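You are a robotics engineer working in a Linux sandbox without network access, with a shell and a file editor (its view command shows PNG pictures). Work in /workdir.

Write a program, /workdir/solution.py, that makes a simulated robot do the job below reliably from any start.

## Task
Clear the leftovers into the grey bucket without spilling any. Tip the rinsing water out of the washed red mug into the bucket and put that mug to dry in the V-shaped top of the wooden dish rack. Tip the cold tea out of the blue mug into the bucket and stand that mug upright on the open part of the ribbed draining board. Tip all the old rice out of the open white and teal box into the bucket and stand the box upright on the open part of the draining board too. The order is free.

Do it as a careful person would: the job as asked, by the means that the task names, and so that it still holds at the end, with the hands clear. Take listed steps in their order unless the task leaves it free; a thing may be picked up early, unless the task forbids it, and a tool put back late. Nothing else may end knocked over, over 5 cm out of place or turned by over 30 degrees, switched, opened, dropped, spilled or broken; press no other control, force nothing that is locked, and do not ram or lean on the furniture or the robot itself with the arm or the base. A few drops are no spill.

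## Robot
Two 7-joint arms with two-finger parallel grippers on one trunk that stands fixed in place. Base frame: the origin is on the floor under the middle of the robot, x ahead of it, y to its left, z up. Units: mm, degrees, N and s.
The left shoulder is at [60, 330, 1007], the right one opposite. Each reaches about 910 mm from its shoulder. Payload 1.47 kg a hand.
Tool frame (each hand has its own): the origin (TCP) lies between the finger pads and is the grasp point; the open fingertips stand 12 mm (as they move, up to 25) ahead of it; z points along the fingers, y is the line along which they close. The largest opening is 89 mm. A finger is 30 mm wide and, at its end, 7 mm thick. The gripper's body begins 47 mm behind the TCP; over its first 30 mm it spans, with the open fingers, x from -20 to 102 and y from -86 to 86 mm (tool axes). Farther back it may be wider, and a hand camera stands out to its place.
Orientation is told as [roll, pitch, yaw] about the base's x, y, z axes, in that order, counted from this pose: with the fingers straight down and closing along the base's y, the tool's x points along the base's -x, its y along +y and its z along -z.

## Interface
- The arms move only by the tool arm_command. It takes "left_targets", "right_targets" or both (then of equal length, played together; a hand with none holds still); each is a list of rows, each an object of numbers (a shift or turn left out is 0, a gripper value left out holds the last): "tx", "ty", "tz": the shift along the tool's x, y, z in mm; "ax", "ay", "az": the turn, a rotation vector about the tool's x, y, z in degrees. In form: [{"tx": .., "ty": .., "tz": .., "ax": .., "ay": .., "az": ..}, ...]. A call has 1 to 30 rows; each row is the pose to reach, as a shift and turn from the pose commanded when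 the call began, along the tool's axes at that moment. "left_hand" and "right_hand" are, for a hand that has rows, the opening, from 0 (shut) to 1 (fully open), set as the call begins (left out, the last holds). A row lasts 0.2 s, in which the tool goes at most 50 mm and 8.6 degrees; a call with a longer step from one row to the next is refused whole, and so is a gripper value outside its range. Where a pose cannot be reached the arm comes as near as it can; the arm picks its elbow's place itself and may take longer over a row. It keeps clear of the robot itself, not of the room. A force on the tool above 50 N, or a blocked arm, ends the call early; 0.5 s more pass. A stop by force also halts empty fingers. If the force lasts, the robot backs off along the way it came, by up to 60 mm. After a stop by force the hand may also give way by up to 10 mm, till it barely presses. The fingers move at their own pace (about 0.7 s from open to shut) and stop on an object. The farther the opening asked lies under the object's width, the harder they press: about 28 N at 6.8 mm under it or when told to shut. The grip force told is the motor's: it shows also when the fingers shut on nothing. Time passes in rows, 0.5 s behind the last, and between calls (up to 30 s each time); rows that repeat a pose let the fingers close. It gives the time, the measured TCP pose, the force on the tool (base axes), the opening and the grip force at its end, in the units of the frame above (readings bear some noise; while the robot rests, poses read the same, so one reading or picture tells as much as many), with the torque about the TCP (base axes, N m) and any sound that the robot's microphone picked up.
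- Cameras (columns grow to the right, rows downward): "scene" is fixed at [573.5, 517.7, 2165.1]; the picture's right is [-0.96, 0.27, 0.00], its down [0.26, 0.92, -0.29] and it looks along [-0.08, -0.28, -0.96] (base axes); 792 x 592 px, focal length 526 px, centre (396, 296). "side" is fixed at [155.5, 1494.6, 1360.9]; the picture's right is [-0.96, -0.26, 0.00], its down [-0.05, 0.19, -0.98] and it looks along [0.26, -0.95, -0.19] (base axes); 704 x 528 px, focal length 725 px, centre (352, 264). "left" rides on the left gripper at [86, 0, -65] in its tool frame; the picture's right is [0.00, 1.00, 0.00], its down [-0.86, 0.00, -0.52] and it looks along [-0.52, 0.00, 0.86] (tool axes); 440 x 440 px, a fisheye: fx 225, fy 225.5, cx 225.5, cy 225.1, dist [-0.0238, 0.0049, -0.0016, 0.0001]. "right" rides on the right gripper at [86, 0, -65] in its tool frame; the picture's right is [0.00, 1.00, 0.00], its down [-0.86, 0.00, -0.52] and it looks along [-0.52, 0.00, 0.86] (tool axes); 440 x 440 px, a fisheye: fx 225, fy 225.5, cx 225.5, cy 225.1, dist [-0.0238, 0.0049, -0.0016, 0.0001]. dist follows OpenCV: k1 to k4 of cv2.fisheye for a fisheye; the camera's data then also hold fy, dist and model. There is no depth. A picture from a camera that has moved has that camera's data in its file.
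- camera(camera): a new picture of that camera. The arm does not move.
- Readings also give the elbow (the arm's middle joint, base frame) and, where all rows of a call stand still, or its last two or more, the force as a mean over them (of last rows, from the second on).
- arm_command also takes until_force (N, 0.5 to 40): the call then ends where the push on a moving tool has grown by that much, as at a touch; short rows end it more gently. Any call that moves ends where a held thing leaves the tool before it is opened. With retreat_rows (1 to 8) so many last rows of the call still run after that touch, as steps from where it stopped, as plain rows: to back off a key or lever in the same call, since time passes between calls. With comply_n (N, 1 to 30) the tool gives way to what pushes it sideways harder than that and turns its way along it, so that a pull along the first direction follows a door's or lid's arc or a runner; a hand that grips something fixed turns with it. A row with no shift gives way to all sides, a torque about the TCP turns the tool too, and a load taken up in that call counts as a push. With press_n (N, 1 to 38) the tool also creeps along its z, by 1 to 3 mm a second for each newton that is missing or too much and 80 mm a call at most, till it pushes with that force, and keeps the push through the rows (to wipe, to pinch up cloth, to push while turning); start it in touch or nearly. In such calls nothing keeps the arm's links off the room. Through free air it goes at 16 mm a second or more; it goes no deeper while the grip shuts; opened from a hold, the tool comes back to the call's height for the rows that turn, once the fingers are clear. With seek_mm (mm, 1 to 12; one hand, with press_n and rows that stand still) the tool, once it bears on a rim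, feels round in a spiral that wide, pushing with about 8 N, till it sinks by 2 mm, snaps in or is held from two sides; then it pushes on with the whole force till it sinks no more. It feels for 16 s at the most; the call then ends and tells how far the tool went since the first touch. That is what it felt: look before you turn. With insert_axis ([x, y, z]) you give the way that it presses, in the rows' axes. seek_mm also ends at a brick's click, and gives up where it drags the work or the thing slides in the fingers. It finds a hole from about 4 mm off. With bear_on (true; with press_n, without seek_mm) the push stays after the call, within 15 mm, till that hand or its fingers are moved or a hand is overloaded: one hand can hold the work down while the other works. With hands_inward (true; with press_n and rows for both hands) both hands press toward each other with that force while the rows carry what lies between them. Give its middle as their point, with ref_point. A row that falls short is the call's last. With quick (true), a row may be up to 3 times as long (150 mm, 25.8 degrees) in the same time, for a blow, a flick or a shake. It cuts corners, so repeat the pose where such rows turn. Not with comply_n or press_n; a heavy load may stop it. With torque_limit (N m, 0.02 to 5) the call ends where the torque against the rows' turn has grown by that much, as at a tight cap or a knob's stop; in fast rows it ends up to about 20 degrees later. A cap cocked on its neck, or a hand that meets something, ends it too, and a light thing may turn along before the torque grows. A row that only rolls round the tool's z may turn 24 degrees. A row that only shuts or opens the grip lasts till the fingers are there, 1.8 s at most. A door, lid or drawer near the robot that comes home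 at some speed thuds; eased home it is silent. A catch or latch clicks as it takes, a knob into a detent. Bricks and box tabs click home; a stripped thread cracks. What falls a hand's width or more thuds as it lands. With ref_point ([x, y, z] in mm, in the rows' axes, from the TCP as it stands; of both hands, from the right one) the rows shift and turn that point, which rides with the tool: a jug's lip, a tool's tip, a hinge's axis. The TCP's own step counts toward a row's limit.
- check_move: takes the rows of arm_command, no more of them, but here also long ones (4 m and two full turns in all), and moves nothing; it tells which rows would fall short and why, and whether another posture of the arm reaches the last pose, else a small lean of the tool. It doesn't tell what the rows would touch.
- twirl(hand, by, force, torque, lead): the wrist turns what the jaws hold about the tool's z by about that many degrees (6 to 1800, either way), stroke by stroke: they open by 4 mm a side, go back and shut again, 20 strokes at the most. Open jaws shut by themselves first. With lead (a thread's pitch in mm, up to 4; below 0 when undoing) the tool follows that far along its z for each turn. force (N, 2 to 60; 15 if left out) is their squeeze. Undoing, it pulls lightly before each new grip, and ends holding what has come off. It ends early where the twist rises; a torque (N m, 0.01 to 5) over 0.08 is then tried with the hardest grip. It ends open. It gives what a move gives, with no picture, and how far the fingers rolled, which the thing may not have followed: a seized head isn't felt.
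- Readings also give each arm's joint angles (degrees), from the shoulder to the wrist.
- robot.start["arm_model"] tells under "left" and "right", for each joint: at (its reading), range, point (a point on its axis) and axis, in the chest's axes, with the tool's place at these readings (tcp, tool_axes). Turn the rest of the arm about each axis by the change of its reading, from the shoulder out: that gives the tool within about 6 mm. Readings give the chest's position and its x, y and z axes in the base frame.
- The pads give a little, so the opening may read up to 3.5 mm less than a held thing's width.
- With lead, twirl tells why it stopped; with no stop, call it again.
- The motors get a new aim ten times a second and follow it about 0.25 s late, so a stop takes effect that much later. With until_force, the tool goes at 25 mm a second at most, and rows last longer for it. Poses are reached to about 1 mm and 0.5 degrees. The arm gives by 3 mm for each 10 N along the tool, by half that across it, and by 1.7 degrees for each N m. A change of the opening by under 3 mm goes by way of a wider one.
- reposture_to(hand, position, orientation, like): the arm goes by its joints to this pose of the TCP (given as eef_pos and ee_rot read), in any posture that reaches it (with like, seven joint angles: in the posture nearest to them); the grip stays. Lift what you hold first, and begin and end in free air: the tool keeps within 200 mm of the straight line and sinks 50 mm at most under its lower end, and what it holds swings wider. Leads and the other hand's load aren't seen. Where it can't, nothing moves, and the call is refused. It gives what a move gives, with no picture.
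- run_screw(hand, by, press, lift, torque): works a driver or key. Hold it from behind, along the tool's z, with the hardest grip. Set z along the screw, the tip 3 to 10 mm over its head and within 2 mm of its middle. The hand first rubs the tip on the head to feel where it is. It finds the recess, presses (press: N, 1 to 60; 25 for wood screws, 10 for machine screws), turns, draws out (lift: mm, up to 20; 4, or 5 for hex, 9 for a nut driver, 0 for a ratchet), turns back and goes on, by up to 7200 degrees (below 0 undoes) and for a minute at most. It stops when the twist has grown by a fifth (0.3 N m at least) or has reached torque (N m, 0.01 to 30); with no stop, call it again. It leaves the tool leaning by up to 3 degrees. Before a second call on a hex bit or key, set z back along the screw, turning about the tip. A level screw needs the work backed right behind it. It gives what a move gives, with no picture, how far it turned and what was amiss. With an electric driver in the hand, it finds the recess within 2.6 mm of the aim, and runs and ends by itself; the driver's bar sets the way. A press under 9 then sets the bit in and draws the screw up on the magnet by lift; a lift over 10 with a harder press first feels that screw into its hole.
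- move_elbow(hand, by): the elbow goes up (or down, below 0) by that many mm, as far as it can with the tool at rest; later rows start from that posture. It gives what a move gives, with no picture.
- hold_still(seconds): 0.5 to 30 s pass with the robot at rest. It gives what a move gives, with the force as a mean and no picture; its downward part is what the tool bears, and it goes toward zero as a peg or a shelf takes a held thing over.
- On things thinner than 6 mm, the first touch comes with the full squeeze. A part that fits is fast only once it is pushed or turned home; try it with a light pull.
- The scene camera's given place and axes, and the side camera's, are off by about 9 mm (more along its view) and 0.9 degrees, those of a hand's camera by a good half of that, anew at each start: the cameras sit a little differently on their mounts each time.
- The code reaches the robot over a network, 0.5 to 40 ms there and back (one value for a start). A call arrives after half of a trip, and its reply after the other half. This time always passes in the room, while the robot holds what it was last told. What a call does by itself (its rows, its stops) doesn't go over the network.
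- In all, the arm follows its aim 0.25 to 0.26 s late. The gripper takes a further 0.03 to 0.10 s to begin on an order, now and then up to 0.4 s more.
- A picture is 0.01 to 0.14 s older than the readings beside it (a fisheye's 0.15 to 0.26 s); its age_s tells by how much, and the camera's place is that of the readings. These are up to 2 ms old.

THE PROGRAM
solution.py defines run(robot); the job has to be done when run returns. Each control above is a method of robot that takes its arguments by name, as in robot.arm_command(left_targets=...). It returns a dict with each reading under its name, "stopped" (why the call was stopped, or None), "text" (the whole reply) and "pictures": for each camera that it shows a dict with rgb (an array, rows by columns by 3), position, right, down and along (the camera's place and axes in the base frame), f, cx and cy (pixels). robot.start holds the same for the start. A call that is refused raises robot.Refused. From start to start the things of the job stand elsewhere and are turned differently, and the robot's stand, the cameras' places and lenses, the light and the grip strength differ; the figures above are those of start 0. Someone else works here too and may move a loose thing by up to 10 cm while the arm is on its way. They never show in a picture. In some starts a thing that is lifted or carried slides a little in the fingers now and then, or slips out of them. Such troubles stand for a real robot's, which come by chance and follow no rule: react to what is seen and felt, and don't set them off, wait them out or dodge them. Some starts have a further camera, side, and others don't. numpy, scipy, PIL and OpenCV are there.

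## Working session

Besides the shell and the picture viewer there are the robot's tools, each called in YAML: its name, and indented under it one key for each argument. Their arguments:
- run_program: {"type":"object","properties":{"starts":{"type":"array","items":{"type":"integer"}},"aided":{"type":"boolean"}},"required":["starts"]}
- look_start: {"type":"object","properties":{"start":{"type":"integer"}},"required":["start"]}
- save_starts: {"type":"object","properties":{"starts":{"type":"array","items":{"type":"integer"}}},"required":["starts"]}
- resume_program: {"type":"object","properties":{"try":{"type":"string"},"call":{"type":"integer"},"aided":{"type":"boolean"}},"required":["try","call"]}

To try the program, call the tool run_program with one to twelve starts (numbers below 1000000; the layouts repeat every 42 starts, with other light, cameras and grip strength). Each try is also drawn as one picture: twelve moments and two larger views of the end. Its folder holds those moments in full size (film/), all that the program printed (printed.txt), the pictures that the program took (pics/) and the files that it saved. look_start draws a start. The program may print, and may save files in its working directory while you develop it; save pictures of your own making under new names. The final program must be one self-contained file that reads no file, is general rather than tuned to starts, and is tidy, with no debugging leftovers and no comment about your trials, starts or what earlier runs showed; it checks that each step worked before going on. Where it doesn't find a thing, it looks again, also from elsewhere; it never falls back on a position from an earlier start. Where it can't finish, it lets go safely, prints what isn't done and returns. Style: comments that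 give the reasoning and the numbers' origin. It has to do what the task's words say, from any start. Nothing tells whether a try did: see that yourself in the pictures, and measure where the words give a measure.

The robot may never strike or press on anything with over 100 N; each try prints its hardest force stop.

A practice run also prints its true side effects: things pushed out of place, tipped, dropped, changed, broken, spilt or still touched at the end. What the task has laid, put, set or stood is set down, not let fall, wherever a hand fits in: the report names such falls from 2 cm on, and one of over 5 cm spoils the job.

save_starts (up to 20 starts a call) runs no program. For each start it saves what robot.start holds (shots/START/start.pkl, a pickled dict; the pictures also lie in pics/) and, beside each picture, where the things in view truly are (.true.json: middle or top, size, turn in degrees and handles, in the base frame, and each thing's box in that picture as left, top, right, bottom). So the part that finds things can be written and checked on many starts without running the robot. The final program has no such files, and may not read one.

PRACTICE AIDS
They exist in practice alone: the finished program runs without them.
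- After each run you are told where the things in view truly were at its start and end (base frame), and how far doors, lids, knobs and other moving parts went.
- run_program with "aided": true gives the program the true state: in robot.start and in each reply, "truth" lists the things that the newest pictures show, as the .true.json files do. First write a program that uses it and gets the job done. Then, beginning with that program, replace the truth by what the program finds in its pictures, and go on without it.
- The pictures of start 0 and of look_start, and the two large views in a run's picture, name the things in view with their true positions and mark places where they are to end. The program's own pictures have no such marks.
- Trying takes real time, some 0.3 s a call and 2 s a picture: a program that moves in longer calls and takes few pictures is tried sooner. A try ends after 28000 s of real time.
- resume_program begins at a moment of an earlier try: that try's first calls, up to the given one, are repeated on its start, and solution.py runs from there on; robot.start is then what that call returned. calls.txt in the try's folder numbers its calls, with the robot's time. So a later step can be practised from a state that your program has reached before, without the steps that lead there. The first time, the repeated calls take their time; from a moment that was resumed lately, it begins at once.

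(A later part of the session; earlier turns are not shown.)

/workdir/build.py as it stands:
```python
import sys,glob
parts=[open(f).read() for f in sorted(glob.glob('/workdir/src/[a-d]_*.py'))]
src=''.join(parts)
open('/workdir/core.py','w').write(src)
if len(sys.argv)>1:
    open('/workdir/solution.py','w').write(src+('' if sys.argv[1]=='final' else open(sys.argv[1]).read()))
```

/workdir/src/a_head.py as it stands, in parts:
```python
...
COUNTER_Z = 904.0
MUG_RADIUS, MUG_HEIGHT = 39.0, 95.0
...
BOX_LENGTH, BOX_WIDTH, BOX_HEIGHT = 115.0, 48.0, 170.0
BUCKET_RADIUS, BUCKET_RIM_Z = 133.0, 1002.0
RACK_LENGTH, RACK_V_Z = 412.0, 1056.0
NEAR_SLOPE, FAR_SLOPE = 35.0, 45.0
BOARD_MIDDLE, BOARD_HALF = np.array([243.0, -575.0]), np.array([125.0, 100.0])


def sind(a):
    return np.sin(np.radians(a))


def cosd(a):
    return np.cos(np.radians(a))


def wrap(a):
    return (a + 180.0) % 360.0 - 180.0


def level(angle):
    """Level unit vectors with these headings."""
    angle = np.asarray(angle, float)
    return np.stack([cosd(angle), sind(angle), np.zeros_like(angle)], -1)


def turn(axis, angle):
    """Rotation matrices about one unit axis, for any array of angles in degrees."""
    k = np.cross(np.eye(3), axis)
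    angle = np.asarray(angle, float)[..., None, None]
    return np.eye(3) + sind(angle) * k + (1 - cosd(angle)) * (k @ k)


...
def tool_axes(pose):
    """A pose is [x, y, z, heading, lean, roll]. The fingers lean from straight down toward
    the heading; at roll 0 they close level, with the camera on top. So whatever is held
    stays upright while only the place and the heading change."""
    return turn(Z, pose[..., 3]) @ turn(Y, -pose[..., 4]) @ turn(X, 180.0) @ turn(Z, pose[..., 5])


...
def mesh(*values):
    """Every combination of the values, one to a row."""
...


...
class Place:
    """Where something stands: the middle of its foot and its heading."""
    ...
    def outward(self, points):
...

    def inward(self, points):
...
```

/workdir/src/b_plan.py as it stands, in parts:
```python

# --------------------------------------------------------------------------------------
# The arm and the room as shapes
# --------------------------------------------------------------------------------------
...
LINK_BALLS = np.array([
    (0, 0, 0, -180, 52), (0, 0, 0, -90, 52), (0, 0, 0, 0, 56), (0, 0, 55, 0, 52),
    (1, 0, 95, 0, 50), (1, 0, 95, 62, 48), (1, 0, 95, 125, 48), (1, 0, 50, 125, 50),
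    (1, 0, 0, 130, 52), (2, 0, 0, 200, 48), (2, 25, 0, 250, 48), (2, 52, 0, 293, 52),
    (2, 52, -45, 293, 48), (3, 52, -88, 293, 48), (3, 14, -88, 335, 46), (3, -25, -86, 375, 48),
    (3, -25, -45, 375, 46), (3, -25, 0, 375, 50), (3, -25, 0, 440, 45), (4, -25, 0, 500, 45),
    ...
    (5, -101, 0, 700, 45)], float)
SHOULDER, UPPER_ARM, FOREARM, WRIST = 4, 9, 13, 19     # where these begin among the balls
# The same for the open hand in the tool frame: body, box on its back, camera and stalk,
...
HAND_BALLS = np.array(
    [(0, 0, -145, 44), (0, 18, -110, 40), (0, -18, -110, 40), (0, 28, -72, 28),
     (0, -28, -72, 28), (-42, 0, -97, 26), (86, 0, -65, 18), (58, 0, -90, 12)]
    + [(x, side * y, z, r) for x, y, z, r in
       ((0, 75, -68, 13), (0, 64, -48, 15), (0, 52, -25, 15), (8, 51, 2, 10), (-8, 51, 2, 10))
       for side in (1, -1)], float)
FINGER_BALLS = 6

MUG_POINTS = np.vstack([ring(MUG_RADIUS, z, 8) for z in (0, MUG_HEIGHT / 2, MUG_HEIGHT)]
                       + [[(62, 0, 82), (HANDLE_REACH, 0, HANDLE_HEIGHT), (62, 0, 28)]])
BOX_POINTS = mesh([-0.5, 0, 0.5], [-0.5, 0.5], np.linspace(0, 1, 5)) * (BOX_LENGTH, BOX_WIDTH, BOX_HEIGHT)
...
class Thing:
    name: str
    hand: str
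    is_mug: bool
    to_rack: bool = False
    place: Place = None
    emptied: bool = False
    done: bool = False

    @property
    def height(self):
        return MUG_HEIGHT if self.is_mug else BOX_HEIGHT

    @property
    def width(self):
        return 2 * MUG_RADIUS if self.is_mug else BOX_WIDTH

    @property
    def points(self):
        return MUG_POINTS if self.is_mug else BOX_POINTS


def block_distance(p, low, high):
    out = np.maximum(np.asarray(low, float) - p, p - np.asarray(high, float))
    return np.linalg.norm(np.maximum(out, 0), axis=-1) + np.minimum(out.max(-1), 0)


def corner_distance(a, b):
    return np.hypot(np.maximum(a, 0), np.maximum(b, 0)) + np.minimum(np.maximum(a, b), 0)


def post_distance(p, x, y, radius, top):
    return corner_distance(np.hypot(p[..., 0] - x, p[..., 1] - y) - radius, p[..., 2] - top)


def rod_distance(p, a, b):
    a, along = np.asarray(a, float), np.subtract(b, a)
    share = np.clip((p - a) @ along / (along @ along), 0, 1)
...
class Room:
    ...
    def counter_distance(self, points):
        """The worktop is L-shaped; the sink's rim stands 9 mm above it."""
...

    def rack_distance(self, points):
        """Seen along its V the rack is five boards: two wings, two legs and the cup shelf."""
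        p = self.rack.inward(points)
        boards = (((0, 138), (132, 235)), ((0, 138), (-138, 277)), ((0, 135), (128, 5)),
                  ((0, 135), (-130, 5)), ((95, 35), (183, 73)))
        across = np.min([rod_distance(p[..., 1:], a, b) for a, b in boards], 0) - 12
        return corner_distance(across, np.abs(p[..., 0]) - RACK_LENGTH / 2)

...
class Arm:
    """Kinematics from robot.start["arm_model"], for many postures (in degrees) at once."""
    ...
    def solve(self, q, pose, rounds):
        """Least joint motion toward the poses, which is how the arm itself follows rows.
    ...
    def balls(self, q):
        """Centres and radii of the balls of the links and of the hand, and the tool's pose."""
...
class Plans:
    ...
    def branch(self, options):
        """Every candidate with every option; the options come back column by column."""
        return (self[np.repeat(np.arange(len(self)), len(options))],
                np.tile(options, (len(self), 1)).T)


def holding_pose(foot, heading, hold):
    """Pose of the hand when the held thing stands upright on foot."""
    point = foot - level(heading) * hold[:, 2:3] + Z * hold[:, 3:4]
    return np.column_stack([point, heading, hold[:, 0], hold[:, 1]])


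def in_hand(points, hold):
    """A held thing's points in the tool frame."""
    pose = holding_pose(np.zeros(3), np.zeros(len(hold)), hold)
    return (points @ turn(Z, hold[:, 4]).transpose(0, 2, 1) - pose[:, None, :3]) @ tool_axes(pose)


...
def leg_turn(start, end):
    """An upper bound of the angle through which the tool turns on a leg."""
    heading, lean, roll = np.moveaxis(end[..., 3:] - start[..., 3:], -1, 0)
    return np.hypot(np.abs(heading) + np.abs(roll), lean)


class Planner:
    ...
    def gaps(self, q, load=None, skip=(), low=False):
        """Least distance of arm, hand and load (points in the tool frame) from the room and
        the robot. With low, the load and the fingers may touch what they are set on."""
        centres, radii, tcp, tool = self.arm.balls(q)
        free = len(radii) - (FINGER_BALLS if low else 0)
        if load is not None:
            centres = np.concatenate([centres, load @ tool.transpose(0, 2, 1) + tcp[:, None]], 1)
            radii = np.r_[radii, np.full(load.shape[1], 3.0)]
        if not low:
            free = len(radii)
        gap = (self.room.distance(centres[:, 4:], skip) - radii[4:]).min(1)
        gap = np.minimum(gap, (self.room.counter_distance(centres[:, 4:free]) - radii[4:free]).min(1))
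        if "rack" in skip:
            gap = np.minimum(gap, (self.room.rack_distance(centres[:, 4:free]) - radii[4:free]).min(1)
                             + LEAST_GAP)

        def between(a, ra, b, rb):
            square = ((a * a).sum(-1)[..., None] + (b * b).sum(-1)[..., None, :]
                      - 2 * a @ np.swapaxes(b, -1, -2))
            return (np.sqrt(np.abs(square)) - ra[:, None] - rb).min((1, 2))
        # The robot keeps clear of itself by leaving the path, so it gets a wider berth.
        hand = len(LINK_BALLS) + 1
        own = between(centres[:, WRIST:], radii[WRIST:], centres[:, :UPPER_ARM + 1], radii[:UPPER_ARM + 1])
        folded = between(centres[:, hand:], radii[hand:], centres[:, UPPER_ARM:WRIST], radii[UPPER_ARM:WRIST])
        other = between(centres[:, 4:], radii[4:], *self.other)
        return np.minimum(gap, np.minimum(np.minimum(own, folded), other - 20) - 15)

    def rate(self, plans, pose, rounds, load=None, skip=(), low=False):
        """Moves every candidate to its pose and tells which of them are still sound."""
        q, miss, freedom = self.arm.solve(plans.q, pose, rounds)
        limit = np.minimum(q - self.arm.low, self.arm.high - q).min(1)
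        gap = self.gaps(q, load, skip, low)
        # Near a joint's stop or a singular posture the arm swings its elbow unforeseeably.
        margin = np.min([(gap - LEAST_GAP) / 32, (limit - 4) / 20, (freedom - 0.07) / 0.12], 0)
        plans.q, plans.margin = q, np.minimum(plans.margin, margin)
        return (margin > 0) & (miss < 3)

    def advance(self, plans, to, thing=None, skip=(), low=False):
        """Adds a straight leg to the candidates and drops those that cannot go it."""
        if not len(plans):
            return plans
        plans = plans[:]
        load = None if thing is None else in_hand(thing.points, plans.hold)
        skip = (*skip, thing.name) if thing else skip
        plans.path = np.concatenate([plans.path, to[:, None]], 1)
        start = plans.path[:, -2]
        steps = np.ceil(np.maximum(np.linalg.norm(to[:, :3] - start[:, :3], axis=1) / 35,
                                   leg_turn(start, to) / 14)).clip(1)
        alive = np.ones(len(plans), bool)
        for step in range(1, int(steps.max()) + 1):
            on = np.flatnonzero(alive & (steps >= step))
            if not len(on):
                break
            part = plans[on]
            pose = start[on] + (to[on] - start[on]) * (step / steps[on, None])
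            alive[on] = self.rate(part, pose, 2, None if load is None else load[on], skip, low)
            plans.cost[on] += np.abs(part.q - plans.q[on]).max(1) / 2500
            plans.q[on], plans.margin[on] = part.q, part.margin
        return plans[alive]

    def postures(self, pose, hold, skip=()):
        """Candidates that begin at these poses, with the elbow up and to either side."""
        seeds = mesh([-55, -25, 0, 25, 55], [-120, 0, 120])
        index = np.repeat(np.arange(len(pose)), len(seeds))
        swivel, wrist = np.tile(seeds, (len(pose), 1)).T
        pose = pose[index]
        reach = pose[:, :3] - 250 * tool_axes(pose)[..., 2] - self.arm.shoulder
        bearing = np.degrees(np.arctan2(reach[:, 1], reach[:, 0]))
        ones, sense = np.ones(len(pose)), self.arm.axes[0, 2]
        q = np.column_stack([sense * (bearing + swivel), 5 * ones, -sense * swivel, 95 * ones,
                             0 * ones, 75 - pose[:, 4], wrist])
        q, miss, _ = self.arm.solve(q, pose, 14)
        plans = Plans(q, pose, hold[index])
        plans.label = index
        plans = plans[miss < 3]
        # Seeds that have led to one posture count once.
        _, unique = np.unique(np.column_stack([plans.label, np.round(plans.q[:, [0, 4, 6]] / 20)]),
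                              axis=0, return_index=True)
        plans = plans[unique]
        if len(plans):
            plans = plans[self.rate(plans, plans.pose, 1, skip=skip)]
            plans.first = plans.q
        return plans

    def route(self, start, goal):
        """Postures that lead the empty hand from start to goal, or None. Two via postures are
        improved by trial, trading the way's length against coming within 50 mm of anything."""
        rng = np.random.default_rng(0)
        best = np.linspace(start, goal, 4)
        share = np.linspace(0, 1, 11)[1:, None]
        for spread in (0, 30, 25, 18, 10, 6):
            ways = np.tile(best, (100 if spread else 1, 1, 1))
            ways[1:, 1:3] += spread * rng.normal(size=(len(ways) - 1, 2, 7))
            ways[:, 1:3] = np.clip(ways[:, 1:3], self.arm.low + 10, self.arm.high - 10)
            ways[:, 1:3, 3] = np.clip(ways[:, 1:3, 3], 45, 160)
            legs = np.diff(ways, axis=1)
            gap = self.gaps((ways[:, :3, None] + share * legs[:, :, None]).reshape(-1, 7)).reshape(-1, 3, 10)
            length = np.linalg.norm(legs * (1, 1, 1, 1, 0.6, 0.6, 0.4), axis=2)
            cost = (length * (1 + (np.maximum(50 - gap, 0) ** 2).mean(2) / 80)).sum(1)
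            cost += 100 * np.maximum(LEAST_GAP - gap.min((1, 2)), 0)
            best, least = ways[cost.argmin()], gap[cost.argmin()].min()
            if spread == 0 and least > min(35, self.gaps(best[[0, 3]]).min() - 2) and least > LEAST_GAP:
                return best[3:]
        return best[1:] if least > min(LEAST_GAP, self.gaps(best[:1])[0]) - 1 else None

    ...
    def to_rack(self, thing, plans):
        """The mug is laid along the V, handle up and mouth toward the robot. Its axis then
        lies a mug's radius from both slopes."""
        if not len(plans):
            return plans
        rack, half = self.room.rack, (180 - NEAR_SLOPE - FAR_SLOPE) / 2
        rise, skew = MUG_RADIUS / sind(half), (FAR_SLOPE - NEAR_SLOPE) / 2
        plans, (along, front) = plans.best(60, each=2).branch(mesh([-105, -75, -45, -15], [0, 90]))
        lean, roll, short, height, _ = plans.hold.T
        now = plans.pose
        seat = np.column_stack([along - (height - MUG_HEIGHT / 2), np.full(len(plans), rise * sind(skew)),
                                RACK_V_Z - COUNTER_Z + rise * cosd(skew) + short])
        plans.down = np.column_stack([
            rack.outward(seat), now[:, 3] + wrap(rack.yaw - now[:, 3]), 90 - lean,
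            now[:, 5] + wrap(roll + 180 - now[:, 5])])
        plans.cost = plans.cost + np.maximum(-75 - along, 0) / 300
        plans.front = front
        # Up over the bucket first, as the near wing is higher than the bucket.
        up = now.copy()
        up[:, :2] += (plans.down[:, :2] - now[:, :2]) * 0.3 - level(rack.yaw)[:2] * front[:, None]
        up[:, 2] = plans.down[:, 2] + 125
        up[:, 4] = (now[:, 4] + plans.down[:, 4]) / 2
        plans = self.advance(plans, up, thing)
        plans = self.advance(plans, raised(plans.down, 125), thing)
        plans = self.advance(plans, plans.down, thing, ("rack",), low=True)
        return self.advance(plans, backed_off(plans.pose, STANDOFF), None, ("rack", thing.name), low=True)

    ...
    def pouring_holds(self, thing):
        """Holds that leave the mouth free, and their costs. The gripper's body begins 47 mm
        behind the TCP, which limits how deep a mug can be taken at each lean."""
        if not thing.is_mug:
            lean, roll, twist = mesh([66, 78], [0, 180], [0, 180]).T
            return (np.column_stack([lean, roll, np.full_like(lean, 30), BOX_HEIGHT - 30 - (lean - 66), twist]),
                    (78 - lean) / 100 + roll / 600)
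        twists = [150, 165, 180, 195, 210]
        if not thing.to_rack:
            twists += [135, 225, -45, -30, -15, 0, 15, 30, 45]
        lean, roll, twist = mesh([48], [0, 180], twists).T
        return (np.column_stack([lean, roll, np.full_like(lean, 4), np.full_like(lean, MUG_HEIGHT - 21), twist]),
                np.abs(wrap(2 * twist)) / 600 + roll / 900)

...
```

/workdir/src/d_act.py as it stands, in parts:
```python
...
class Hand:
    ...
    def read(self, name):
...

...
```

View /workdir/v/a.png

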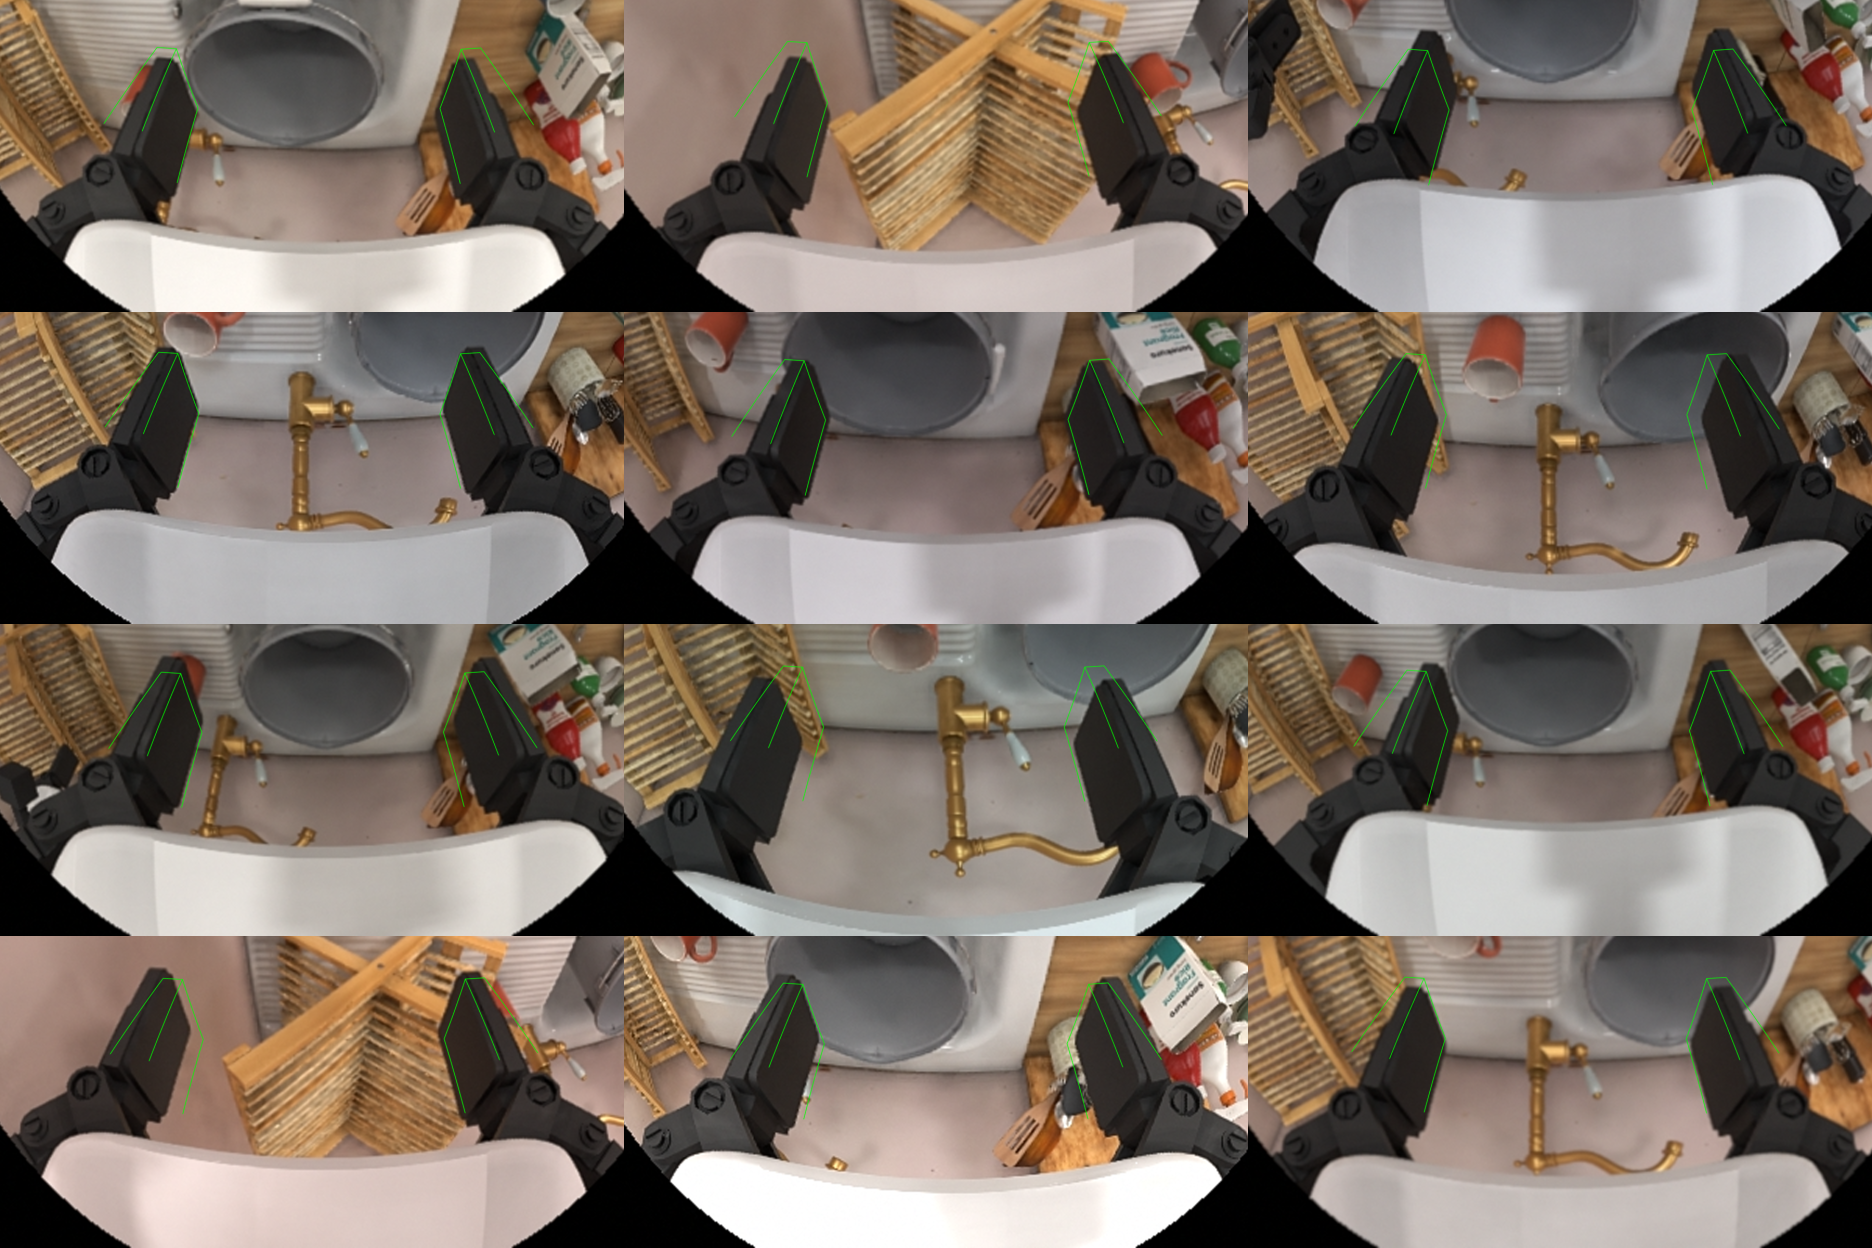

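```bash
cd /workdir; python3 - <<'E'
s=open('src/b_plan.py').read()
a=s.index('# --------------------------------------------------------------------------------------\n# Planning')
open('src/b_shapes.py','w').write(s[:a].rstrip('\n')+'\n')
import os; os.remove('src/b_plan.py')
E
cat > src/c_plan.py <<'E'


# --------------------------------------------------------------------------------------
# Planning: many candidate motions are played through at once, and the roomiest is taken
# --------------------------------------------------------------------------------------

STANDOFF = 95.0       # the hand looks from this far back along the fingers before it takes
LEAST_GAP = 4.0       # mm that every ball keeps from the room; 40 and more count as ample
CARRY_Z = BUCKET_RIM_Z + 40     # the foot of a carried thing clears the bucket and the mugs
BEAM = 400            # candidates kept from one step of a plan to the next


class Candidates:
    """Motions being planned. Each has its waypoints, the first and the latest posture, its
    worst margin so far (0 to 1), a cost, and a hold: lean and roll of the hand, how far the
    TCP is short of the thing's axis, its height over the thing's foot, and the thing's
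    heading counted from the hand's."""

    def __init__(self, q, pose, hold):
        self.first, self.q, self.path, self.hold = q, q, pose[:, None], hold
        self.margin, self.cost = np.ones(len(q)), np.zeros(len(q))
        self.label = np.arange(len(q))

    def __len__(self):
        return len(self.q)

    def __getitem__(self, index):
        part = copy.copy(self)
        part.__dict__ = {key: value[index].copy() for key, value in self.__dict__.items()}
        return part

    @property
    def pose(self):
        return self.path[:, -1].copy()

    @property
    def merit(self):
        return self.margin - self.cost

    def best(self, count=1, each=None):
        """The best ones; with each, at most so many of one label, to stay varied."""
        order = np.argsort(-self.merit, kind="stable")
        if each and len(order):
            labels = self.label[order]
            order = order[np.tril(labels[:, None] == labels).sum(1) <= each]
        return self[order[:count]]

    def branch(self, options):
        """Every candidate with every option; the options come back column by column."""
        return (self[np.repeat(np.arange(len(self)), len(options))],
                np.tile(options, (len(self), 1)).T)


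@dataclass
class Plan:
    """The chosen motion: the posture it begins in, the hold, and each stage's waypoints."""
    posture: np.ndarray
    hold: np.ndarray
    merit: float
    stages: dict


def holding_pose(foot, heading, hold):
    """Pose of the hand when the held thing stands upright on foot."""
    point = foot - level(heading) * hold[:, 2:3] + Z * hold[:, 3:4]
    return np.column_stack([point, heading, hold[:, 0], hold[:, 1]])


def in_hand(points, hold):
    """A held thing's points in the tool frame."""
    pose = holding_pose(np.zeros(3), np.zeros(len(hold)), hold)
    return (points @ turn(Z, hold[:, 4]).transpose(0, 2, 1) - pose[:, None, :3]) @ tool_axes(pose)


def backed_off(pose, distance):
    pose = pose.copy()
    pose[..., :3] -= distance * tool_axes(pose)[..., 2]
    return pose


def raised(pose, distance):
    pose = pose.copy()
    pose[..., 2] += distance
    return pose


def leg_turn(start, end):
    """An upper bound of the angle through which the tool turns on a leg."""
    heading, lean, roll = np.moveaxis(end[..., 3:] - start[..., 3:], -1, 0)
    return np.hypot(np.abs(heading) + np.abs(roll), lean)


def ball_gaps(a, radii_a, b, radii_b):
    square = (a * a).sum(-1)[..., None] + (b * b).sum(-1)[..., None, :] - 2 * a @ np.swapaxes(b, -1, -2)
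    return (np.sqrt(np.abs(square)) - radii_a[:, None] - radii_b).min((1, 2))


def pouring_holds(thing):
    """Holds that leave the mouth free, and their costs. The gripper's body begins 47 mm
    behind the TCP, which limits how deep a thing can be taken at each lean. A mug's handle
    has to pass between the fingers; for the rack it points at the hand, so that it ends on
    top, and the fingers stay short of the axis, so that the mug meets the V before they do."""
    if not thing.is_mug:
        lean, roll, twist = mesh([62, 70, 78], [0, 180], [0, 180]).T
        short, height = np.full_like(lean, 30), BOX_HEIGHT - 31 - (lean - 62) / 2
        return np.column_stack([lean, roll, short, height, twist]), roll / 600
    twists = np.arange(140, 221, 10)
    if not thing.to_rack:
        twists = np.r_[twists[::2], np.arange(-45, 46, 15)]
    holds = mesh([46], [0, 180], [7 if thing.to_rack else 4], [MUG_HEIGHT - 19], twists)
    return holds, (wrap(2 * holds[:, 4]) / 170) ** 2 + holds[:, 1] / 900


def moving_holds(thing):
    """Holds from above, which need little room but would be in the way of a stream."""
    if thing.is_mug:
        twists = np.r_[np.arange(-40, 41, 20), np.arange(140, 221, 20)]
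        holds = mesh([0, 20, 36], [0], [0], [MUG_HEIGHT - 22], twists)
    else:
        holds = mesh([0], [0], [0], [BOX_HEIGHT - 36], [0, 180])
        holds = np.vstack([holds, mesh([20, 40], [0, 180], [36], [BOX_HEIGHT - 32], [0, 180])])
    return holds, (wrap(2 * holds[:, 4]) / 200) ** 2 + holds[:, 1] / 900


class Planner:
    """Plans for one arm, while the other one stands still. Plans made before a grasp need
    some margin, so that they can still be adapted once the thing is in the hand."""

    def __init__(self, arm, room, other_balls, least_margin):
        self.arm, self.room, self.other, self.least_margin = arm, room, other_balls, least_margin

    def gaps(self, q, load=None, skip=(), low=False):
        """Least distance of arm, hand and load (points in the tool frame) from the room and
        the robot. With low, the load and the fingers may touch what they are set on."""
        centres, radii, tcp, tool = self.arm.balls(q)
        free = len(radii) - FINGER_BALLS if low else None
        if load is not None:
            centres = np.concatenate([centres, load @ tool.transpose(0, 2, 1) + tcp[:, None]], 1)
            radii = np.r_[radii, np.full(load.shape[1], 3.0)]

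        def part(begin, end=None):
            return centres[:, begin:end], radii[begin:end]
        (moving, size), (high, high_size) = part(SHOULDER), part(SHOULDER, free)
        found = [(self.room.distance(moving, skip) - size).min(1),
                 (self.room.counter_distance(high) - high_size).min(1),
                 # The robot keeps clear of itself by leaving the path, so it gets a wider berth.
                 ball_gaps(*part(WRIST), *part(0, UPPER_ARM + 1)) - 15,
                 ball_gaps(*part(len(LINK_BALLS) + 1), *part(UPPER_ARM, WRIST)) - 15,
                 ball_gaps(moving, size, *self.other) - 35]
        if "rack" in skip:
            # Inside the V there is never much room; a few mm have to count as enough.
            found.append(3 * (self.room.rack_distance(high) - high_size).min(1) + LEAST_GAP)
        return np.min(found, 0)

    def rate(self, ways, pose, rounds, load=None, skip=(), low=False):
        """Moves every candidate to its pose and tells which of them are still sound."""
        q, miss, freedom = self.arm.solve(ways.q, pose, rounds)
        limit = np.minimum(q - self.arm.low, self.arm.high - q).min(1)
        gap = self.gaps(q, load, skip, low)
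        # Near a joint's stop or a singular posture the arm swings its elbow unforeseeably.
        margin = np.min([(gap - LEAST_GAP) / 36, (limit - 3) / 21, (freedom - 0.06) / 0.13], 0)
        ways.q, ways.margin = q, np.minimum(ways.margin, margin)
        return (margin > self.least_margin) & (miss < 3)

    def advance(self, ways, to, thing=None, skip=(), low=False):
        """Adds a straight leg to the candidates and drops those that cannot go it."""
        if not len(ways):
            return ways
        ways = ways[:]
        load = None if thing is None else in_hand(thing.points, ways.hold)
        skip = (*skip, thing.name) if thing else skip
        start = ways.pose
        ways.path = np.concatenate([ways.path, to[:, None]], 1)
        steps = np.ceil(np.maximum(np.linalg.norm(to[:, :3] - start[:, :3], axis=1) / 35,
                                   leg_turn(start, to) / 14)).clip(1)
        alive = np.ones(len(ways), bool)
        for step in range(1, int(steps.max()) + 1):
            on = np.flatnonzero(alive & (steps >= step))
            if not len(on):
                break
            part = ways[on]
            pose = start[on] + (to[on] - start[on]) * (step / steps[on, None])
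            alive[on] = self.rate(part, pose, 2, None if load is None else load[on], skip, low)
            ways.cost[on] += np.abs(part.q - ways.q[on]).max(1) / 2500
            ways.q[on], ways.margin[on] = part.q, part.margin
        return ways[alive]

    def bearing(self, points):
        reach = points - self.arm.shoulder
        return np.degrees(np.arctan2(reach[..., 1], reach[..., 0]))

    def hand_gaps(self, pose, skip=()):
        """A quick test of the hand alone, before any posture is sought."""
        centres = HAND_BALLS[:, :3] @ tool_axes(pose).transpose(0, 2, 1) + pose[:, None, :3]
        return (self.room.distance(centres, skip) - HAND_BALLS[:, 3]).min(1)

    def postures(self, pose, hold, skip=()):
        """Candidates that begin at these poses, with the elbow up and to either side."""
        seeds = mesh([-60, -30, 0, 30, 60], [-120, 0, 120])
        index = np.repeat(np.flatnonzero(self.hand_gaps(pose, skip) > LEAST_GAP), len(seeds))
        swivel, wrist = np.tile(seeds, (len(index) // len(seeds), 1)).T
        ways = Candidates(np.zeros((len(index), 7)), pose[index], hold[index])
        if not len(ways):
            return ways
        pose, ones, sense = ways.pose, np.ones(len(index)), self.arm.axes[0, 2]
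        bearing = self.bearing(backed_off(pose, 250)[:, :3])
        q = np.column_stack([sense * (bearing + swivel), 5 * ones, -sense * swivel, 95 * ones,
                             0 * ones, 75 - pose[:, 4], wrist])
        ways.q, miss, _ = self.arm.solve(q, pose, 14)
        ways.label = index
        ways = ways[miss < 3]
        # Seeds that have led to one posture count once.
        ways = ways[np.unique(np.column_stack([ways.label, np.round(ways.q[:, [0, 4, 6]] / 20)]),
                              axis=0, return_index=True)[1]]
        if len(ways):
            ways = ways[self.rate(ways, ways.pose, 1, skip=skip)]
        ways.first = ways.q
        return ways

    def route(self, start, goal):
        """Postures that lead the empty hand from start to goal, or None. Two via postures are
        improved by trial, trading the way's length against coming within 50 mm of anything."""
        rng = np.random.default_rng(0)
        best = np.linspace(start, goal, 4)
        share = np.linspace(0, 1, 11)[1:, None]
        at_ends = self.gaps(best[[0, 3]])
        for spread in (0, 30, 25, 18, 10, 6):
            ways = np.tile(best, (100 if spread else 1, 1, 1))
            ways[1:, 1:3] += spread * rng.normal(size=(len(ways) - 1, 2, 7))
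            ways[1:, 1:3] = np.clip(ways[1:, 1:3], self.arm.low + 10, self.arm.high - 10)
            ways[1:, 1:3, 3] = np.clip(ways[1:, 1:3, 3], 45, 160)
            legs = np.diff(ways, axis=1)
            gap = self.gaps((ways[:, :3, None] + share * legs[:, :, None]).reshape(-1, 7)).reshape(-1, 3, 10)
            length = np.linalg.norm(legs * (1, 1, 1, 1, 0.6, 0.6, 0.4), axis=2)
            cost = (length * (1 + (np.maximum(50 - gap, 0) ** 2).mean(2) / 80)).sum(1)
            cost += 100 * np.maximum(12 - gap.min((1, 2)), 0)
            best, least = ways[cost.argmin()], gap[cost.argmin()].min()
            if spread == 0 and least > min(35, at_ends.min() - 2):
                return best[3:]
        return best[1:] if least > min(12, at_ends.min()) - 2 else None

    # The stages of a job. Each takes candidates as the stage before has left them.

    def take(self, thing, ways):
        """From the standoff along the fingers to the thing."""
        return self.advance(ways, backed_off(ways.pose, -STANDOFF), skip=(thing.name,)).best(2 * BEAM, each=4)

    def lift(self, thing, ways):
        pose = ways.pose
        pose[:, 2] = CARRY_Z + ways.hold[:, 3]
        return self.advance(ways, pose, thing, low=True).best(BEAM, each=3)

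    def to_bucket(self, thing, ways):
        bucket = self.room.bucket.point
        ways, (veer,) = ways.branch(mesh([-50, -25, 0, 25, 50]))
        heading = ways.pose[:, 3] + wrap(self.bearing(bucket) + veer - ways.pose[:, 3])
        foot = bucket + Z * (CARRY_Z - COUNTER_Z) - level(heading) * 15
        return self.advance(ways, holding_pose(foot, heading, ways.hold), thing).best(BEAM, each=4)

    def tip(self, thing, ways):
        """A roll of the hand while it comes nearly level. The hand stays above the mouth and
        the lip is on its far side, so nothing runs over it."""
        ways, (side, lean) = ways.branch(mesh([-1, 1], [72, 84]))
        grip = ways.hold[:, 0]
        lean = np.maximum(lean, thing.tilt + 1 - grip)
        roll = np.degrees(np.arccos(np.clip(
            (cosd(thing.tilt) - cosd(grip) * cosd(lean)) / (sind(grip) * sind(lean)), -1, 1)))
        return self.swing(thing, ways, lean, ways.pose[:, 5] + side * roll).best(BEAM // 2, each=3)

    def right(self, thing, ways):
        """Back upright, the short way."""
        roll = ways.pose[:, 5]
        return self.swing(thing, ways, ways.hold[:, 0], roll + wrap(ways.hold[:, 1] - roll))

    def swing(self, thing, ways, lean, roll):
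        """Turns the hand in four legs. The mouth stays over the bucket's middle, a little to
        the side that the stream leaves, and nothing comes within 35 mm of the rim's height."""
        ways.aim = np.column_stack([lean, roll])
        for legs_left in (4, 3, 2, 1):
            pose = ways.pose
            pose[:, 4:] += (ways.aim - pose[:, 4:]) / legs_left
            axes = tool_axes(pose).transpose(0, 2, 1)
            foot, mouth = np.moveaxis(in_hand(np.array([0 * Z, thing.height * Z]), ways.hold) @ axes, 1, 0)
            lowest = np.minimum((in_hand(thing.points, ways.hold) @ axes)[..., 2].min(1),
                                ((HAND_BALLS[:, :3] @ axes)[..., 2] - HAND_BALLS[:, 3]).min(1))
            pose[:, :3] = self.room.bucket.point - mouth - 30 * (mouth - foot) / thing.height
            pose[:, 2] = BUCKET_RIM_Z + 35 - lowest
            ways = self.advance(ways, pose, thing)
        return ways

    def free_spots(self, thing, middle, half, step):
        """Feet and headings with the thing inside a rectangle of the sink's frame and clear of
        all else, and costs for coming near the border or a neighbour."""
        spots = mesh(*(np.arange(-(h // step), h // step + 1) * step + m for m, h in zip(middle, half)),
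                     [0], np.arange(-180, 180, 15))
        body = spots[:, None, :3] + thing.points @ turn(Z, spots[:, 3]).transpose(0, 2, 1)
        inside = (half - np.abs(body[:, thing.points[:, 2] == 0, :2] - middle)).min((1, 2))
        spots, body, inside = spots[inside > 4], body[inside > 4], inside[inside > 4]
        gap = self.room.distance(self.room.sink.outward(body), (thing.name,)).min(1)
        costs = np.maximum(22 - inside, 0) / 70 + np.maximum(45 - gap, 0) / 70
        spots, costs = spots[gap > 12], costs[gap > 12]
        return self.room.sink.outward(spots[:, :3]), spots[:, 3] + self.room.sink.yaw, costs

    def to_spots(self, thing, ways, feet, yaws, costs):
        """Level to over one of the spots. Hands that point away from the shoulder reach best,
        so a spread of those is tried."""
        ways, (spot,) = ways.best(30, each=1).branch(mesh(np.arange(len(feet))))
        spot = spot.astype(int)
        heading = ways.pose[:, 3] + wrap(yaws[spot] - ways.hold[:, 4] - ways.pose[:, 3])
        ways.cost += costs[spot]
        ways.down = holding_pose(feet[spot], heading, ways.hold)
        rank = (np.abs(wrap(heading - self.bearing(feet[spot]))) / 200 - ways.merit
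                + 0.3 * np.random.default_rng(0).random(len(spot)))
        ways = ways[np.argsort(rank)[:8 * BEAM]]
        if len(ways):
            ways = ways[np.minimum(self.hand_gaps(ways.down, (thing.name,)), self.hand_gaps(
                backed_off(ways.down, STANDOFF), (thing.name,))) > 2 * LEAST_GAP][:BEAM]
        above = ways.down.copy()
        above[:, 2] = ways.pose[:, 2]
        return self.advance(ways, above, thing)

    def to_board(self, thing, ways):
        """The first of two things goes to the far corner, to leave room for the second."""
        feet, yaws, costs = self.free_spots(thing, BOARD_MIDDLE, BOARD_HALF, 16)
        if any(not (other.done or other.to_rack or other is thing) for other in self.room.things):
            costs += 0.5 - (self.room.sink.inward(feet)[:, :2] - BOARD_MIDDLE) @ (0.9, -0.4) / 130
        return self.to_spots(thing, ways, feet, yaws, costs)

    def to_worktop(self, thing, ways):
        """Anywhere safe, for a thing that has to be taken anew."""
        return self.to_spots(thing, ways, *self.free_spots(thing, *thing.home, 25))

    def to_rack(self, thing, ways):
        """The mug is laid along the V, handle up and mouth toward the robot."""
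        rack = self.room.rack
        ways, (along, front) = ways.best(60, each=2).branch(mesh([-105, -75, -45, -15], [0, 90]))
        lean, roll, short, height, _ = ways.hold.T
        now = ways.pose
        seat = np.column_stack([along - (height - MUG_HEIGHT / 2), np.full(len(ways), SEAT[0]), SEAT[1] + short])
        ways.down = np.column_stack([rack.outward(seat), now[:, 3] + wrap(rack.yaw - now[:, 3]), 90 - lean,
                                     now[:, 5] + wrap(roll + 180 - now[:, 5])])
        ways.cost += np.maximum(-75 - along, 0) / 300
        # Up first, as the near wing is higher than the bucket, and perhaps round the tap's front.
        up = now.copy()
        up[:, :2] += (ways.down[:, :2] - now[:, :2]) * 0.3 - level(rack.yaw)[:2] * front[:, None]
        up[:, 2] = ways.down[:, 2] + 135
        up[:, 4] = (now[:, 4] + ways.down[:, 4]) / 2
        ways = self.advance(ways, up, thing)
        return self.advance(ways, raised(ways.down, 135), thing)

    def stand(self, thing, ways, skip=()):
        """Down, and back along the fingers."""
        ways = self.advance(ways, ways.down, thing, skip, low=True)
        return self.advance(ways, backed_off(ways.pose, STANDOFF), None, (*skip, thing.name), low=True)

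    def lay(self, thing, ways):
        return self.stand(thing, ways, ("rack",))

    def hoist(self, thing, ways):
        """Just off the worktop, or over the neighbours."""
        ways, (rise,) = ways.branch(mesh([40, CARRY_Z - COUNTER_Z]))
        ways.cost += rise / 1000
        return self.advance(ways, raised(ways.pose, rise), thing, low=True)

    def shift(self, thing, ways):
        """To one of the places that a regrasp has been planned for, turning either way."""
        ways, (x, y, yaw, cost) = ways.best(40, each=2).branch(thing.better_places)
        ways.cost += cost
        heading = ways.pose[:, 3] + wrap(yaw - ways.hold[:, 4] - ways.pose[:, 3])
        ways.down = holding_pose(np.column_stack([x, y, np.full_like(x, COUNTER_Z)]), heading, ways.hold)
        ways, (extra,) = ways.branch(mesh([-360, 0, 360]))
        ways.down[:, 3] += extra
        ways = ways[np.abs(ways.down[:, 3] - ways.pose[:, 3]) < 230]
        above = ways.down.copy()
        above[:, 2] = ways.pose[:, 2]
        return self.advance(ways, above, thing)

    def play(self, thing, ways, stages):
        """The candidates that get through the stages, and where each stage ends in their paths."""
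        ends = [0]
        for stage in stages:
            if len(ways):
                ways = getattr(self, stage)(thing, ways)
            ends.append(ways.path.shape[1] - 1)
        return ways, ends

    def choose(self, thing, ways, stages):
        ways, ends = self.play(thing, ways, stages)
        if not len(ways):
            return None
        best = ways.best()
        return Plan(best.first[0], best.hold[0], best.merit[0],
                    {stage: best.path[0, a:b + 1] for stage, a, b in zip(stages, ends, ends[1:])})

    def standoffs(self, thing, feet, yaws, holds, costs):
        grasp = holding_pose(feet, wrap(yaws - holds[:, 4]), holds)
        ways = self.postures(backed_off(grasp, STANDOFF), holds, (thing.name,))
        ways.cost = costs[ways.label]
        return ways

    def from_place(self, thing, holds, costs, stages, near):
        """A plan for the thing where it stands, if possible from a posture like near."""
        ways = self.standoffs(thing, thing.place.point, thing.place.yaw, holds, costs)
        ways.cost += np.minimum(np.abs(ways.q - near).max(1), 60) / 400
        return self.choose(thing, ways, stages)

    def direct(self, thing, near):
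        """All that is left to do with the thing, in one hold."""
        return self.from_place(thing, *pouring_holds(thing), thing.stages, near)

    def regrasp(self, thing, near):
        """Sets the thing down turned and shifted, so that it can then be done in one hold."""
        feet, yaws, costs = self.free_spots(thing, *thing.home, 40)
        holds, _ = pouring_holds(thing)
        holds = holds[wrap(2 * holds[:, 4]) == 0]
        spot, hold = mesh(np.arange(len(feet)), np.arange(len(holds))).astype(int).T
        veer = np.abs(wrap(yaws[spot] - holds[hold, 4] - self.bearing(feet[spot])))
        costs = costs[spot] + np.linalg.norm(feet[spot] - thing.place.point, axis=1) / 1000
        keep = np.argsort(costs + veer / 100 + 0.4 * np.random.default_rng(0).random(len(spot)))[:250]
        spot = spot[keep]
        ways = self.standoffs(thing, feet[spot], yaws[spot], holds[hold[keep]], costs[keep])
        ways = self.play(thing, ways, thing.stages)[0].best(15, each=1)
        if not len(ways):
            return None
        spot = spot[ways.label]
        thing.better_places = np.column_stack([feet[spot, :2], yaws[spot], 1 - ways.merit])
        return self.from_place(thing, *moving_holds(thing), ("take", "hoist", "shift", "stand"), near)

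    def viewpoint(self, target, near, avoid):
        """A posture in which the camera has the target a little above the picture's middle,
        and is not where it has looked from before (avoid); None if there is none."""
        heading, lean, distance = mesh(self.bearing(target) + np.arange(-60, 61, 20), [15, 35, 55], [260, 340]).T
        pose = np.column_stack([np.zeros((len(lean), 3)), heading, lean, 0 * lean])
        axes = tool_axes(pose)
        eye = target - distance[:, None] * (axes @ (-sind(15), 0, cosd(15)))
        pose[:, :3] = eye - axes @ CAMERA_PLACE
        ways = self.postures(pose, np.zeros((len(pose), 5)))
        ways.cost = np.abs(ways.q - near).max(1) / 300
        for place in avoid:
            ways.cost += np.maximum(1.5 - np.linalg.norm(eye[ways.label] - place, axis=1) / 120, 0)
        return ways.best().q[0] if len(ways) else None
E
python3 - <<'E'
s=open('/workdir/src/b_shapes.py').read()
s=s.replace('''    done: bool = False
''','''    done: bool = False
    better_places: np.ndarray = None
''')
s=s.replace('''        return MUG_POINTS if self.is_mug else BOX_POINTS
''','''        return MUG_POINTS if self.is_mug else BOX_POINTS

    @property
    def tilt(self):
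        """Liquid is out once the wall slopes; rice needs its 35 degrees of repose on top of
        the 13 by which the box narrows."""
        return 118.0 if self.is_mug else 145.0

    @property
    def home(self):
        """Middle and half size of the free surface on which the thing is expected."""
        return (BOARD_MIDDLE, BOARD_HALF) if self.to_rack else (WORKTOP_MIDDLE, WORKTOP_HALF)

    @property
    def stages(self):
        pouring = () if self.emptied else ("to_bucket", "tip") if self.to_rack else ("to_bucket", "tip", "right")
        return ("take", "lift", *pouring, *(("to_rack", "lay") if self.to_rack else ("to_board", "stand")))
''')
s=s.replace("FINGER_BALLS = 6\n","FINGER_BALLS = 6\nCAMERA_PLACE = np.array([86.0, 0.0, -65.0])\n")
s=s.replace("SHOULDER, UPPER_ARM, FOREARM, WRIST = 4, 9, 13, 19 ","SHOULDER, UPPER_ARM, WRIST = 4, 9, 19 ")
s=s.replace("(((0, 138), (132, 235)), ((0, 138), (-138, 277)),","(((0, 124), (132, 235)), ((0, 124), (-138, 277)),")
open('/workdir/src/b_shapes.py','w').write(s)
s=open('/workdir/src/a_head.py').read()
s=s.replace('''RACK_LENGTH, RACK_V_Z = 412.0, 1056.0
NEAR_SLOPE, FAR_SLOPE = 35.0, 45.0
''','''RACK_LENGTH = 412.0
SEAT = (6.0, 191.0)       # a mug's axis in the V: toward the lower wing, and over the worktop
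''')
s=s.replace('''np.array([125.0, 100.0])
''','''np.array([125.0, 100.0])
WORKTOP_MIDDLE, WORKTOP_HALF = np.array([130.0, 125.0]), np.array([165.0, 115.0])
''')
open('/workdir/src/a_head.py','w').write(s)
E
mv src/d_act.py src/e_act.py; sed -i 's/\[a-d\]/[a-f]/' build.py; python3 build.py
cat > t1.py <<'E'
import sys,time
from truth import *
np.set_printoptions(precision=0,suppress=True,linewidth=200)
PARK={'left':np.array([[-35,-35,0,110,0,125,0.]]),'right':np.array([[10,-45,0,120,0,120,0.]])}
def placed(p,stage):
    d=p.stages[stage][1]; f=d[:3]+level(d[3])*p.hold[2]; return Place(f[0],f[1],d[3]+p.hold[4])
for s in map(int,sys.argv[1:]):
    st,room=load(s); arms={h:Arm(st,h) for h in PARK}
    out=f'{s:2d} K{room.sink.point[:2]}'; t0=time.time()
    PL={}
    for h,o in (('left','right'),('right','left')):
        c,r,tcp,_=arms[o].balls(PARK[o]); PL[h]=Planner(arms[h],room,(c[0],r),0.12)
    red,box,blue=room.things
    for step in range(7):
        todo=[red] if not red.done else [t for t in (blue,box) if not t.done]
        if not todo: break
        p=None
        for how in ('direct','regrasp'):
            for t in todo:
                if p is None:
                    p=getattr(PL[t.hand],how)(t,PARK[t.hand][0]); who=t
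        if p is None:
            out+=f' | FAIL {todo[0].name}'; todo[0].done=True; todo[0].place=None; continue
        t=who
        if 'shift' in p.stages:
            t.place=placed(p,'stand'); out+=f' | re-{t.name[:3]} {p.merit:.2f} l{p.hold[0]:.0f}'
        else:
            t.done=True; t.place=None if t.to_rack else placed(p,'stand'); out+=f' | {t.name[:3]} {p.merit:.2f} r{p.hold[1]:.0f} t{p.hold[4]:.0f}'
            if t.place: out+=f' {room.sink.inward(t.place.point)[:2]-BOARD_MIDDLE}'
    print(out,f'{time.time()-t0:.0f}s',flush=True)
E
cat > both.sh <<'E'
export OMP_NUM_THREADS=1 OPENBLAS_NUM_THREADS=1
python3 $1 $(seq 0 15) > o1.txt 2>&1 &
python3 $1 $(seq 16 31) > o2.txt 2>&1; wait; cat o1.txt o2.txt
E
bash both.sh t1.py
```

```text
 0 K[352. 460.] | red -0.50 r180 t140 | blu 0.37 r0 t15 [ 64. -16.] | ric 0.25 r0 t180 [-64.  16.] 10s
 1 K[252. 360.] | red -0.18 r0 t170 | blu -0.21 r0 t220 [ 64. -16.] | ric 0.21 r0 t0 [-80.  16.] 9s
 2 K[302. 360.] | re-red -0.52 l0 | red -0.06 r0 t180 | blu 0.01 r0 t30 [64. 16.] | ric -0.26 r0 t180 [-48.  48.] 35s
 3 K[252. 360.] | re-red -0.46 l20 | red -0.06 r0 t180 | blu 0.27 r0 t180 [ 64. -16.] | ric 0.06 r0 t180 [-64.  16.] 35s
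 4 K[252. 460.] | FAIL red mug | blu 0.37 r0 t15 [ 64. -16.] | ric 0.21 r0 t180 [-48.  16.] 25s
 5 K[352. 460.] | FAIL red mug | blu 0.26 r0 t30 [ 64. -16.] | ric 0.23 r0 t180 [-64.  16.] 26s
 6 K[302. 410.] | re-red -0.67 l0 | red -0.08 r0 t170 | blu 0.31 r0 t15 [64.  0.] | ric 0.23 r0 t0 [-64.  16.] 30s
 7 K[302. 410.] | FAIL red mug | blu 0.05 r0 t160 [64. 32.] | ric -0.60 r0 t0 [-48.  32.] 18s
 8 K[302. 410.] | re-red -0.40 l20 | red -0.16 r0 t160 | blu 0.36 r0 t200 [ 64. -16.] | FAIL rice box 55s
 9 K[252. 460.] | red -0.19 r0 t210 | ric -0.07 r0 t180 [ 48. -16.] | blu 0.19 r0 t180 [-80.  48.] 12s
10 K[302. 410.] | FAIL red mug | blu 0.34 r0 t180 [64.  0.] | ric 0.17 r0 t180 [-80.  16.] 26s
11 K[252. 410.] | FAIL red mug | blu 0.39 r0 t180 [ 64. -16.] | ric 0.12 r0 t0 [-80.   0.] 24s
12 K[302. 410.] | FAIL red mug | blu -0.02 r0 t15 [ 64. -16.] | ric -0.64 r180 t0 [-64.  32.] 26s
13 K[302. 410.] | re-red -0.57 l0 | red -0.07 r0 t180 | blu 0.28 r0 t30 [ 64. -16.] | ric 0.29 r0 t180 [-64.  16.] 41s
14 K[302. 410.] | re-red -0.36 l20 | red -0.08 r0 t180 | blu 0.05 r0 t180 [ 64. -16.] | ric 0.12 r0 t0 [-80.  16.] 34s
15 K[252. 460.] | red -0.33 r0 t220 | blu 0.38 r0 t180 [ 64. -16.] | re-ric -0.25 l20 | ric 0.22 r0 t0 [-80.  16.] 32s
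16 K[252. 410.] | red -0.12 r0 t160 | blu 0.27 r0 t-15 [64. 16.] | ric -0.16 r0 t180 [-80.  32.] 11s
17 K[302. 460.] | re-red -0.61 l20 | red -0.07 r0 t170 | blu 0.40 r0 t180 [ 64. -16.] | FAIL rice box 56s
18 K[252. 460.] | red -0.35 r180 t160 | blu 0.17 r0 t160 [ 64. -16.] | ric 0.25 r0 t0 [-64.  16.] 12s
19 K[352. 460.] | red -0.27 r0 t150 | blu 0.32 r0 t-15 [64.  0.] | ric 0.25 r0 t0 [-64.  16.] 14s
20 K[252. 410.] | re-red -0.79 l0 | red -0.28 r180 t180 | blu 0.27 r0 t200 [ 64. -16.] | ric -0.06 r0 t180 [-80.  16.] 32s
21 K[302. 460.] | red -0.05 r0 t180 | blu -0.34 r0 t160 [64. 32.] | ric 0.21 r0 t0 [-64.  16.] 8s
22 K[252. 410.] | red -0.33 r180 t160 | blu 0.17 r0 t140 [ 64. -16.] | re-ric -0.13 l0 | ric 0.23 r0 t180 [-64.  16.] 29s
23 K[252. 460.] | FAIL red mug | blu 0.36 r0 t0 [ 64. -16.] | ric 0.23 r0 t0 [-64.  16.] 26s
24 K[252. 410.] | red -0.11 r0 t190 | blu 0.39 r0 t180 [ 64. -16.] | ric 0.23 r0 t180 [-80.  16.] 11s
25 K[302. 360.] | red -0.07 r0 t180 | blu 0.07 r0 t220 [64. 16.] | ric -0.63 r0 t180 [-48.  48.] 10s
26 K[352. 410.] | re-red -0.55 l0 | red -0.06 r0 t180 | blu 0.16 r0 t200 [64. 16.] | ric -0.30 r0 t0 [-80.  32.] 33s
27 K[302. 460.] | re-red -0.52 l0 | red -0.08 r0 t180 | blu 0.37 r0 t15 [ 64. -16.] | ric -0.17 r0 t0 [-64.  16.] 32s
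28 K[252. 460.] | re-red -0.65 l36 | red -0.09 r0 t180 | ric -0.41 r0 t180 [32. 16.] | blu -0.44 r0 t180 [-80.  48.] 29s
29 K[302. 411.] | re-red -0.60 l0 | red -0.06 r0 t180 | blu -0.23 r0 t180 [64.  0.] | ric -0.14 r0 t0 [-80.  32.] 30s
30 K[302. 460.] | re-red -0.61 l0 | red -0.22 r0 t200 | blu -0.11 r0 t180 [ 64. -16.] | ric 0.11 r0 t0 [-64.   0.] 34s
31 K[352. 460.] | red -0.51 r180 t140 | blu 0.41 r0 t180 [ 64. -16.] | ric 0.22 r0 t0 [-64.  16.] 8s
```

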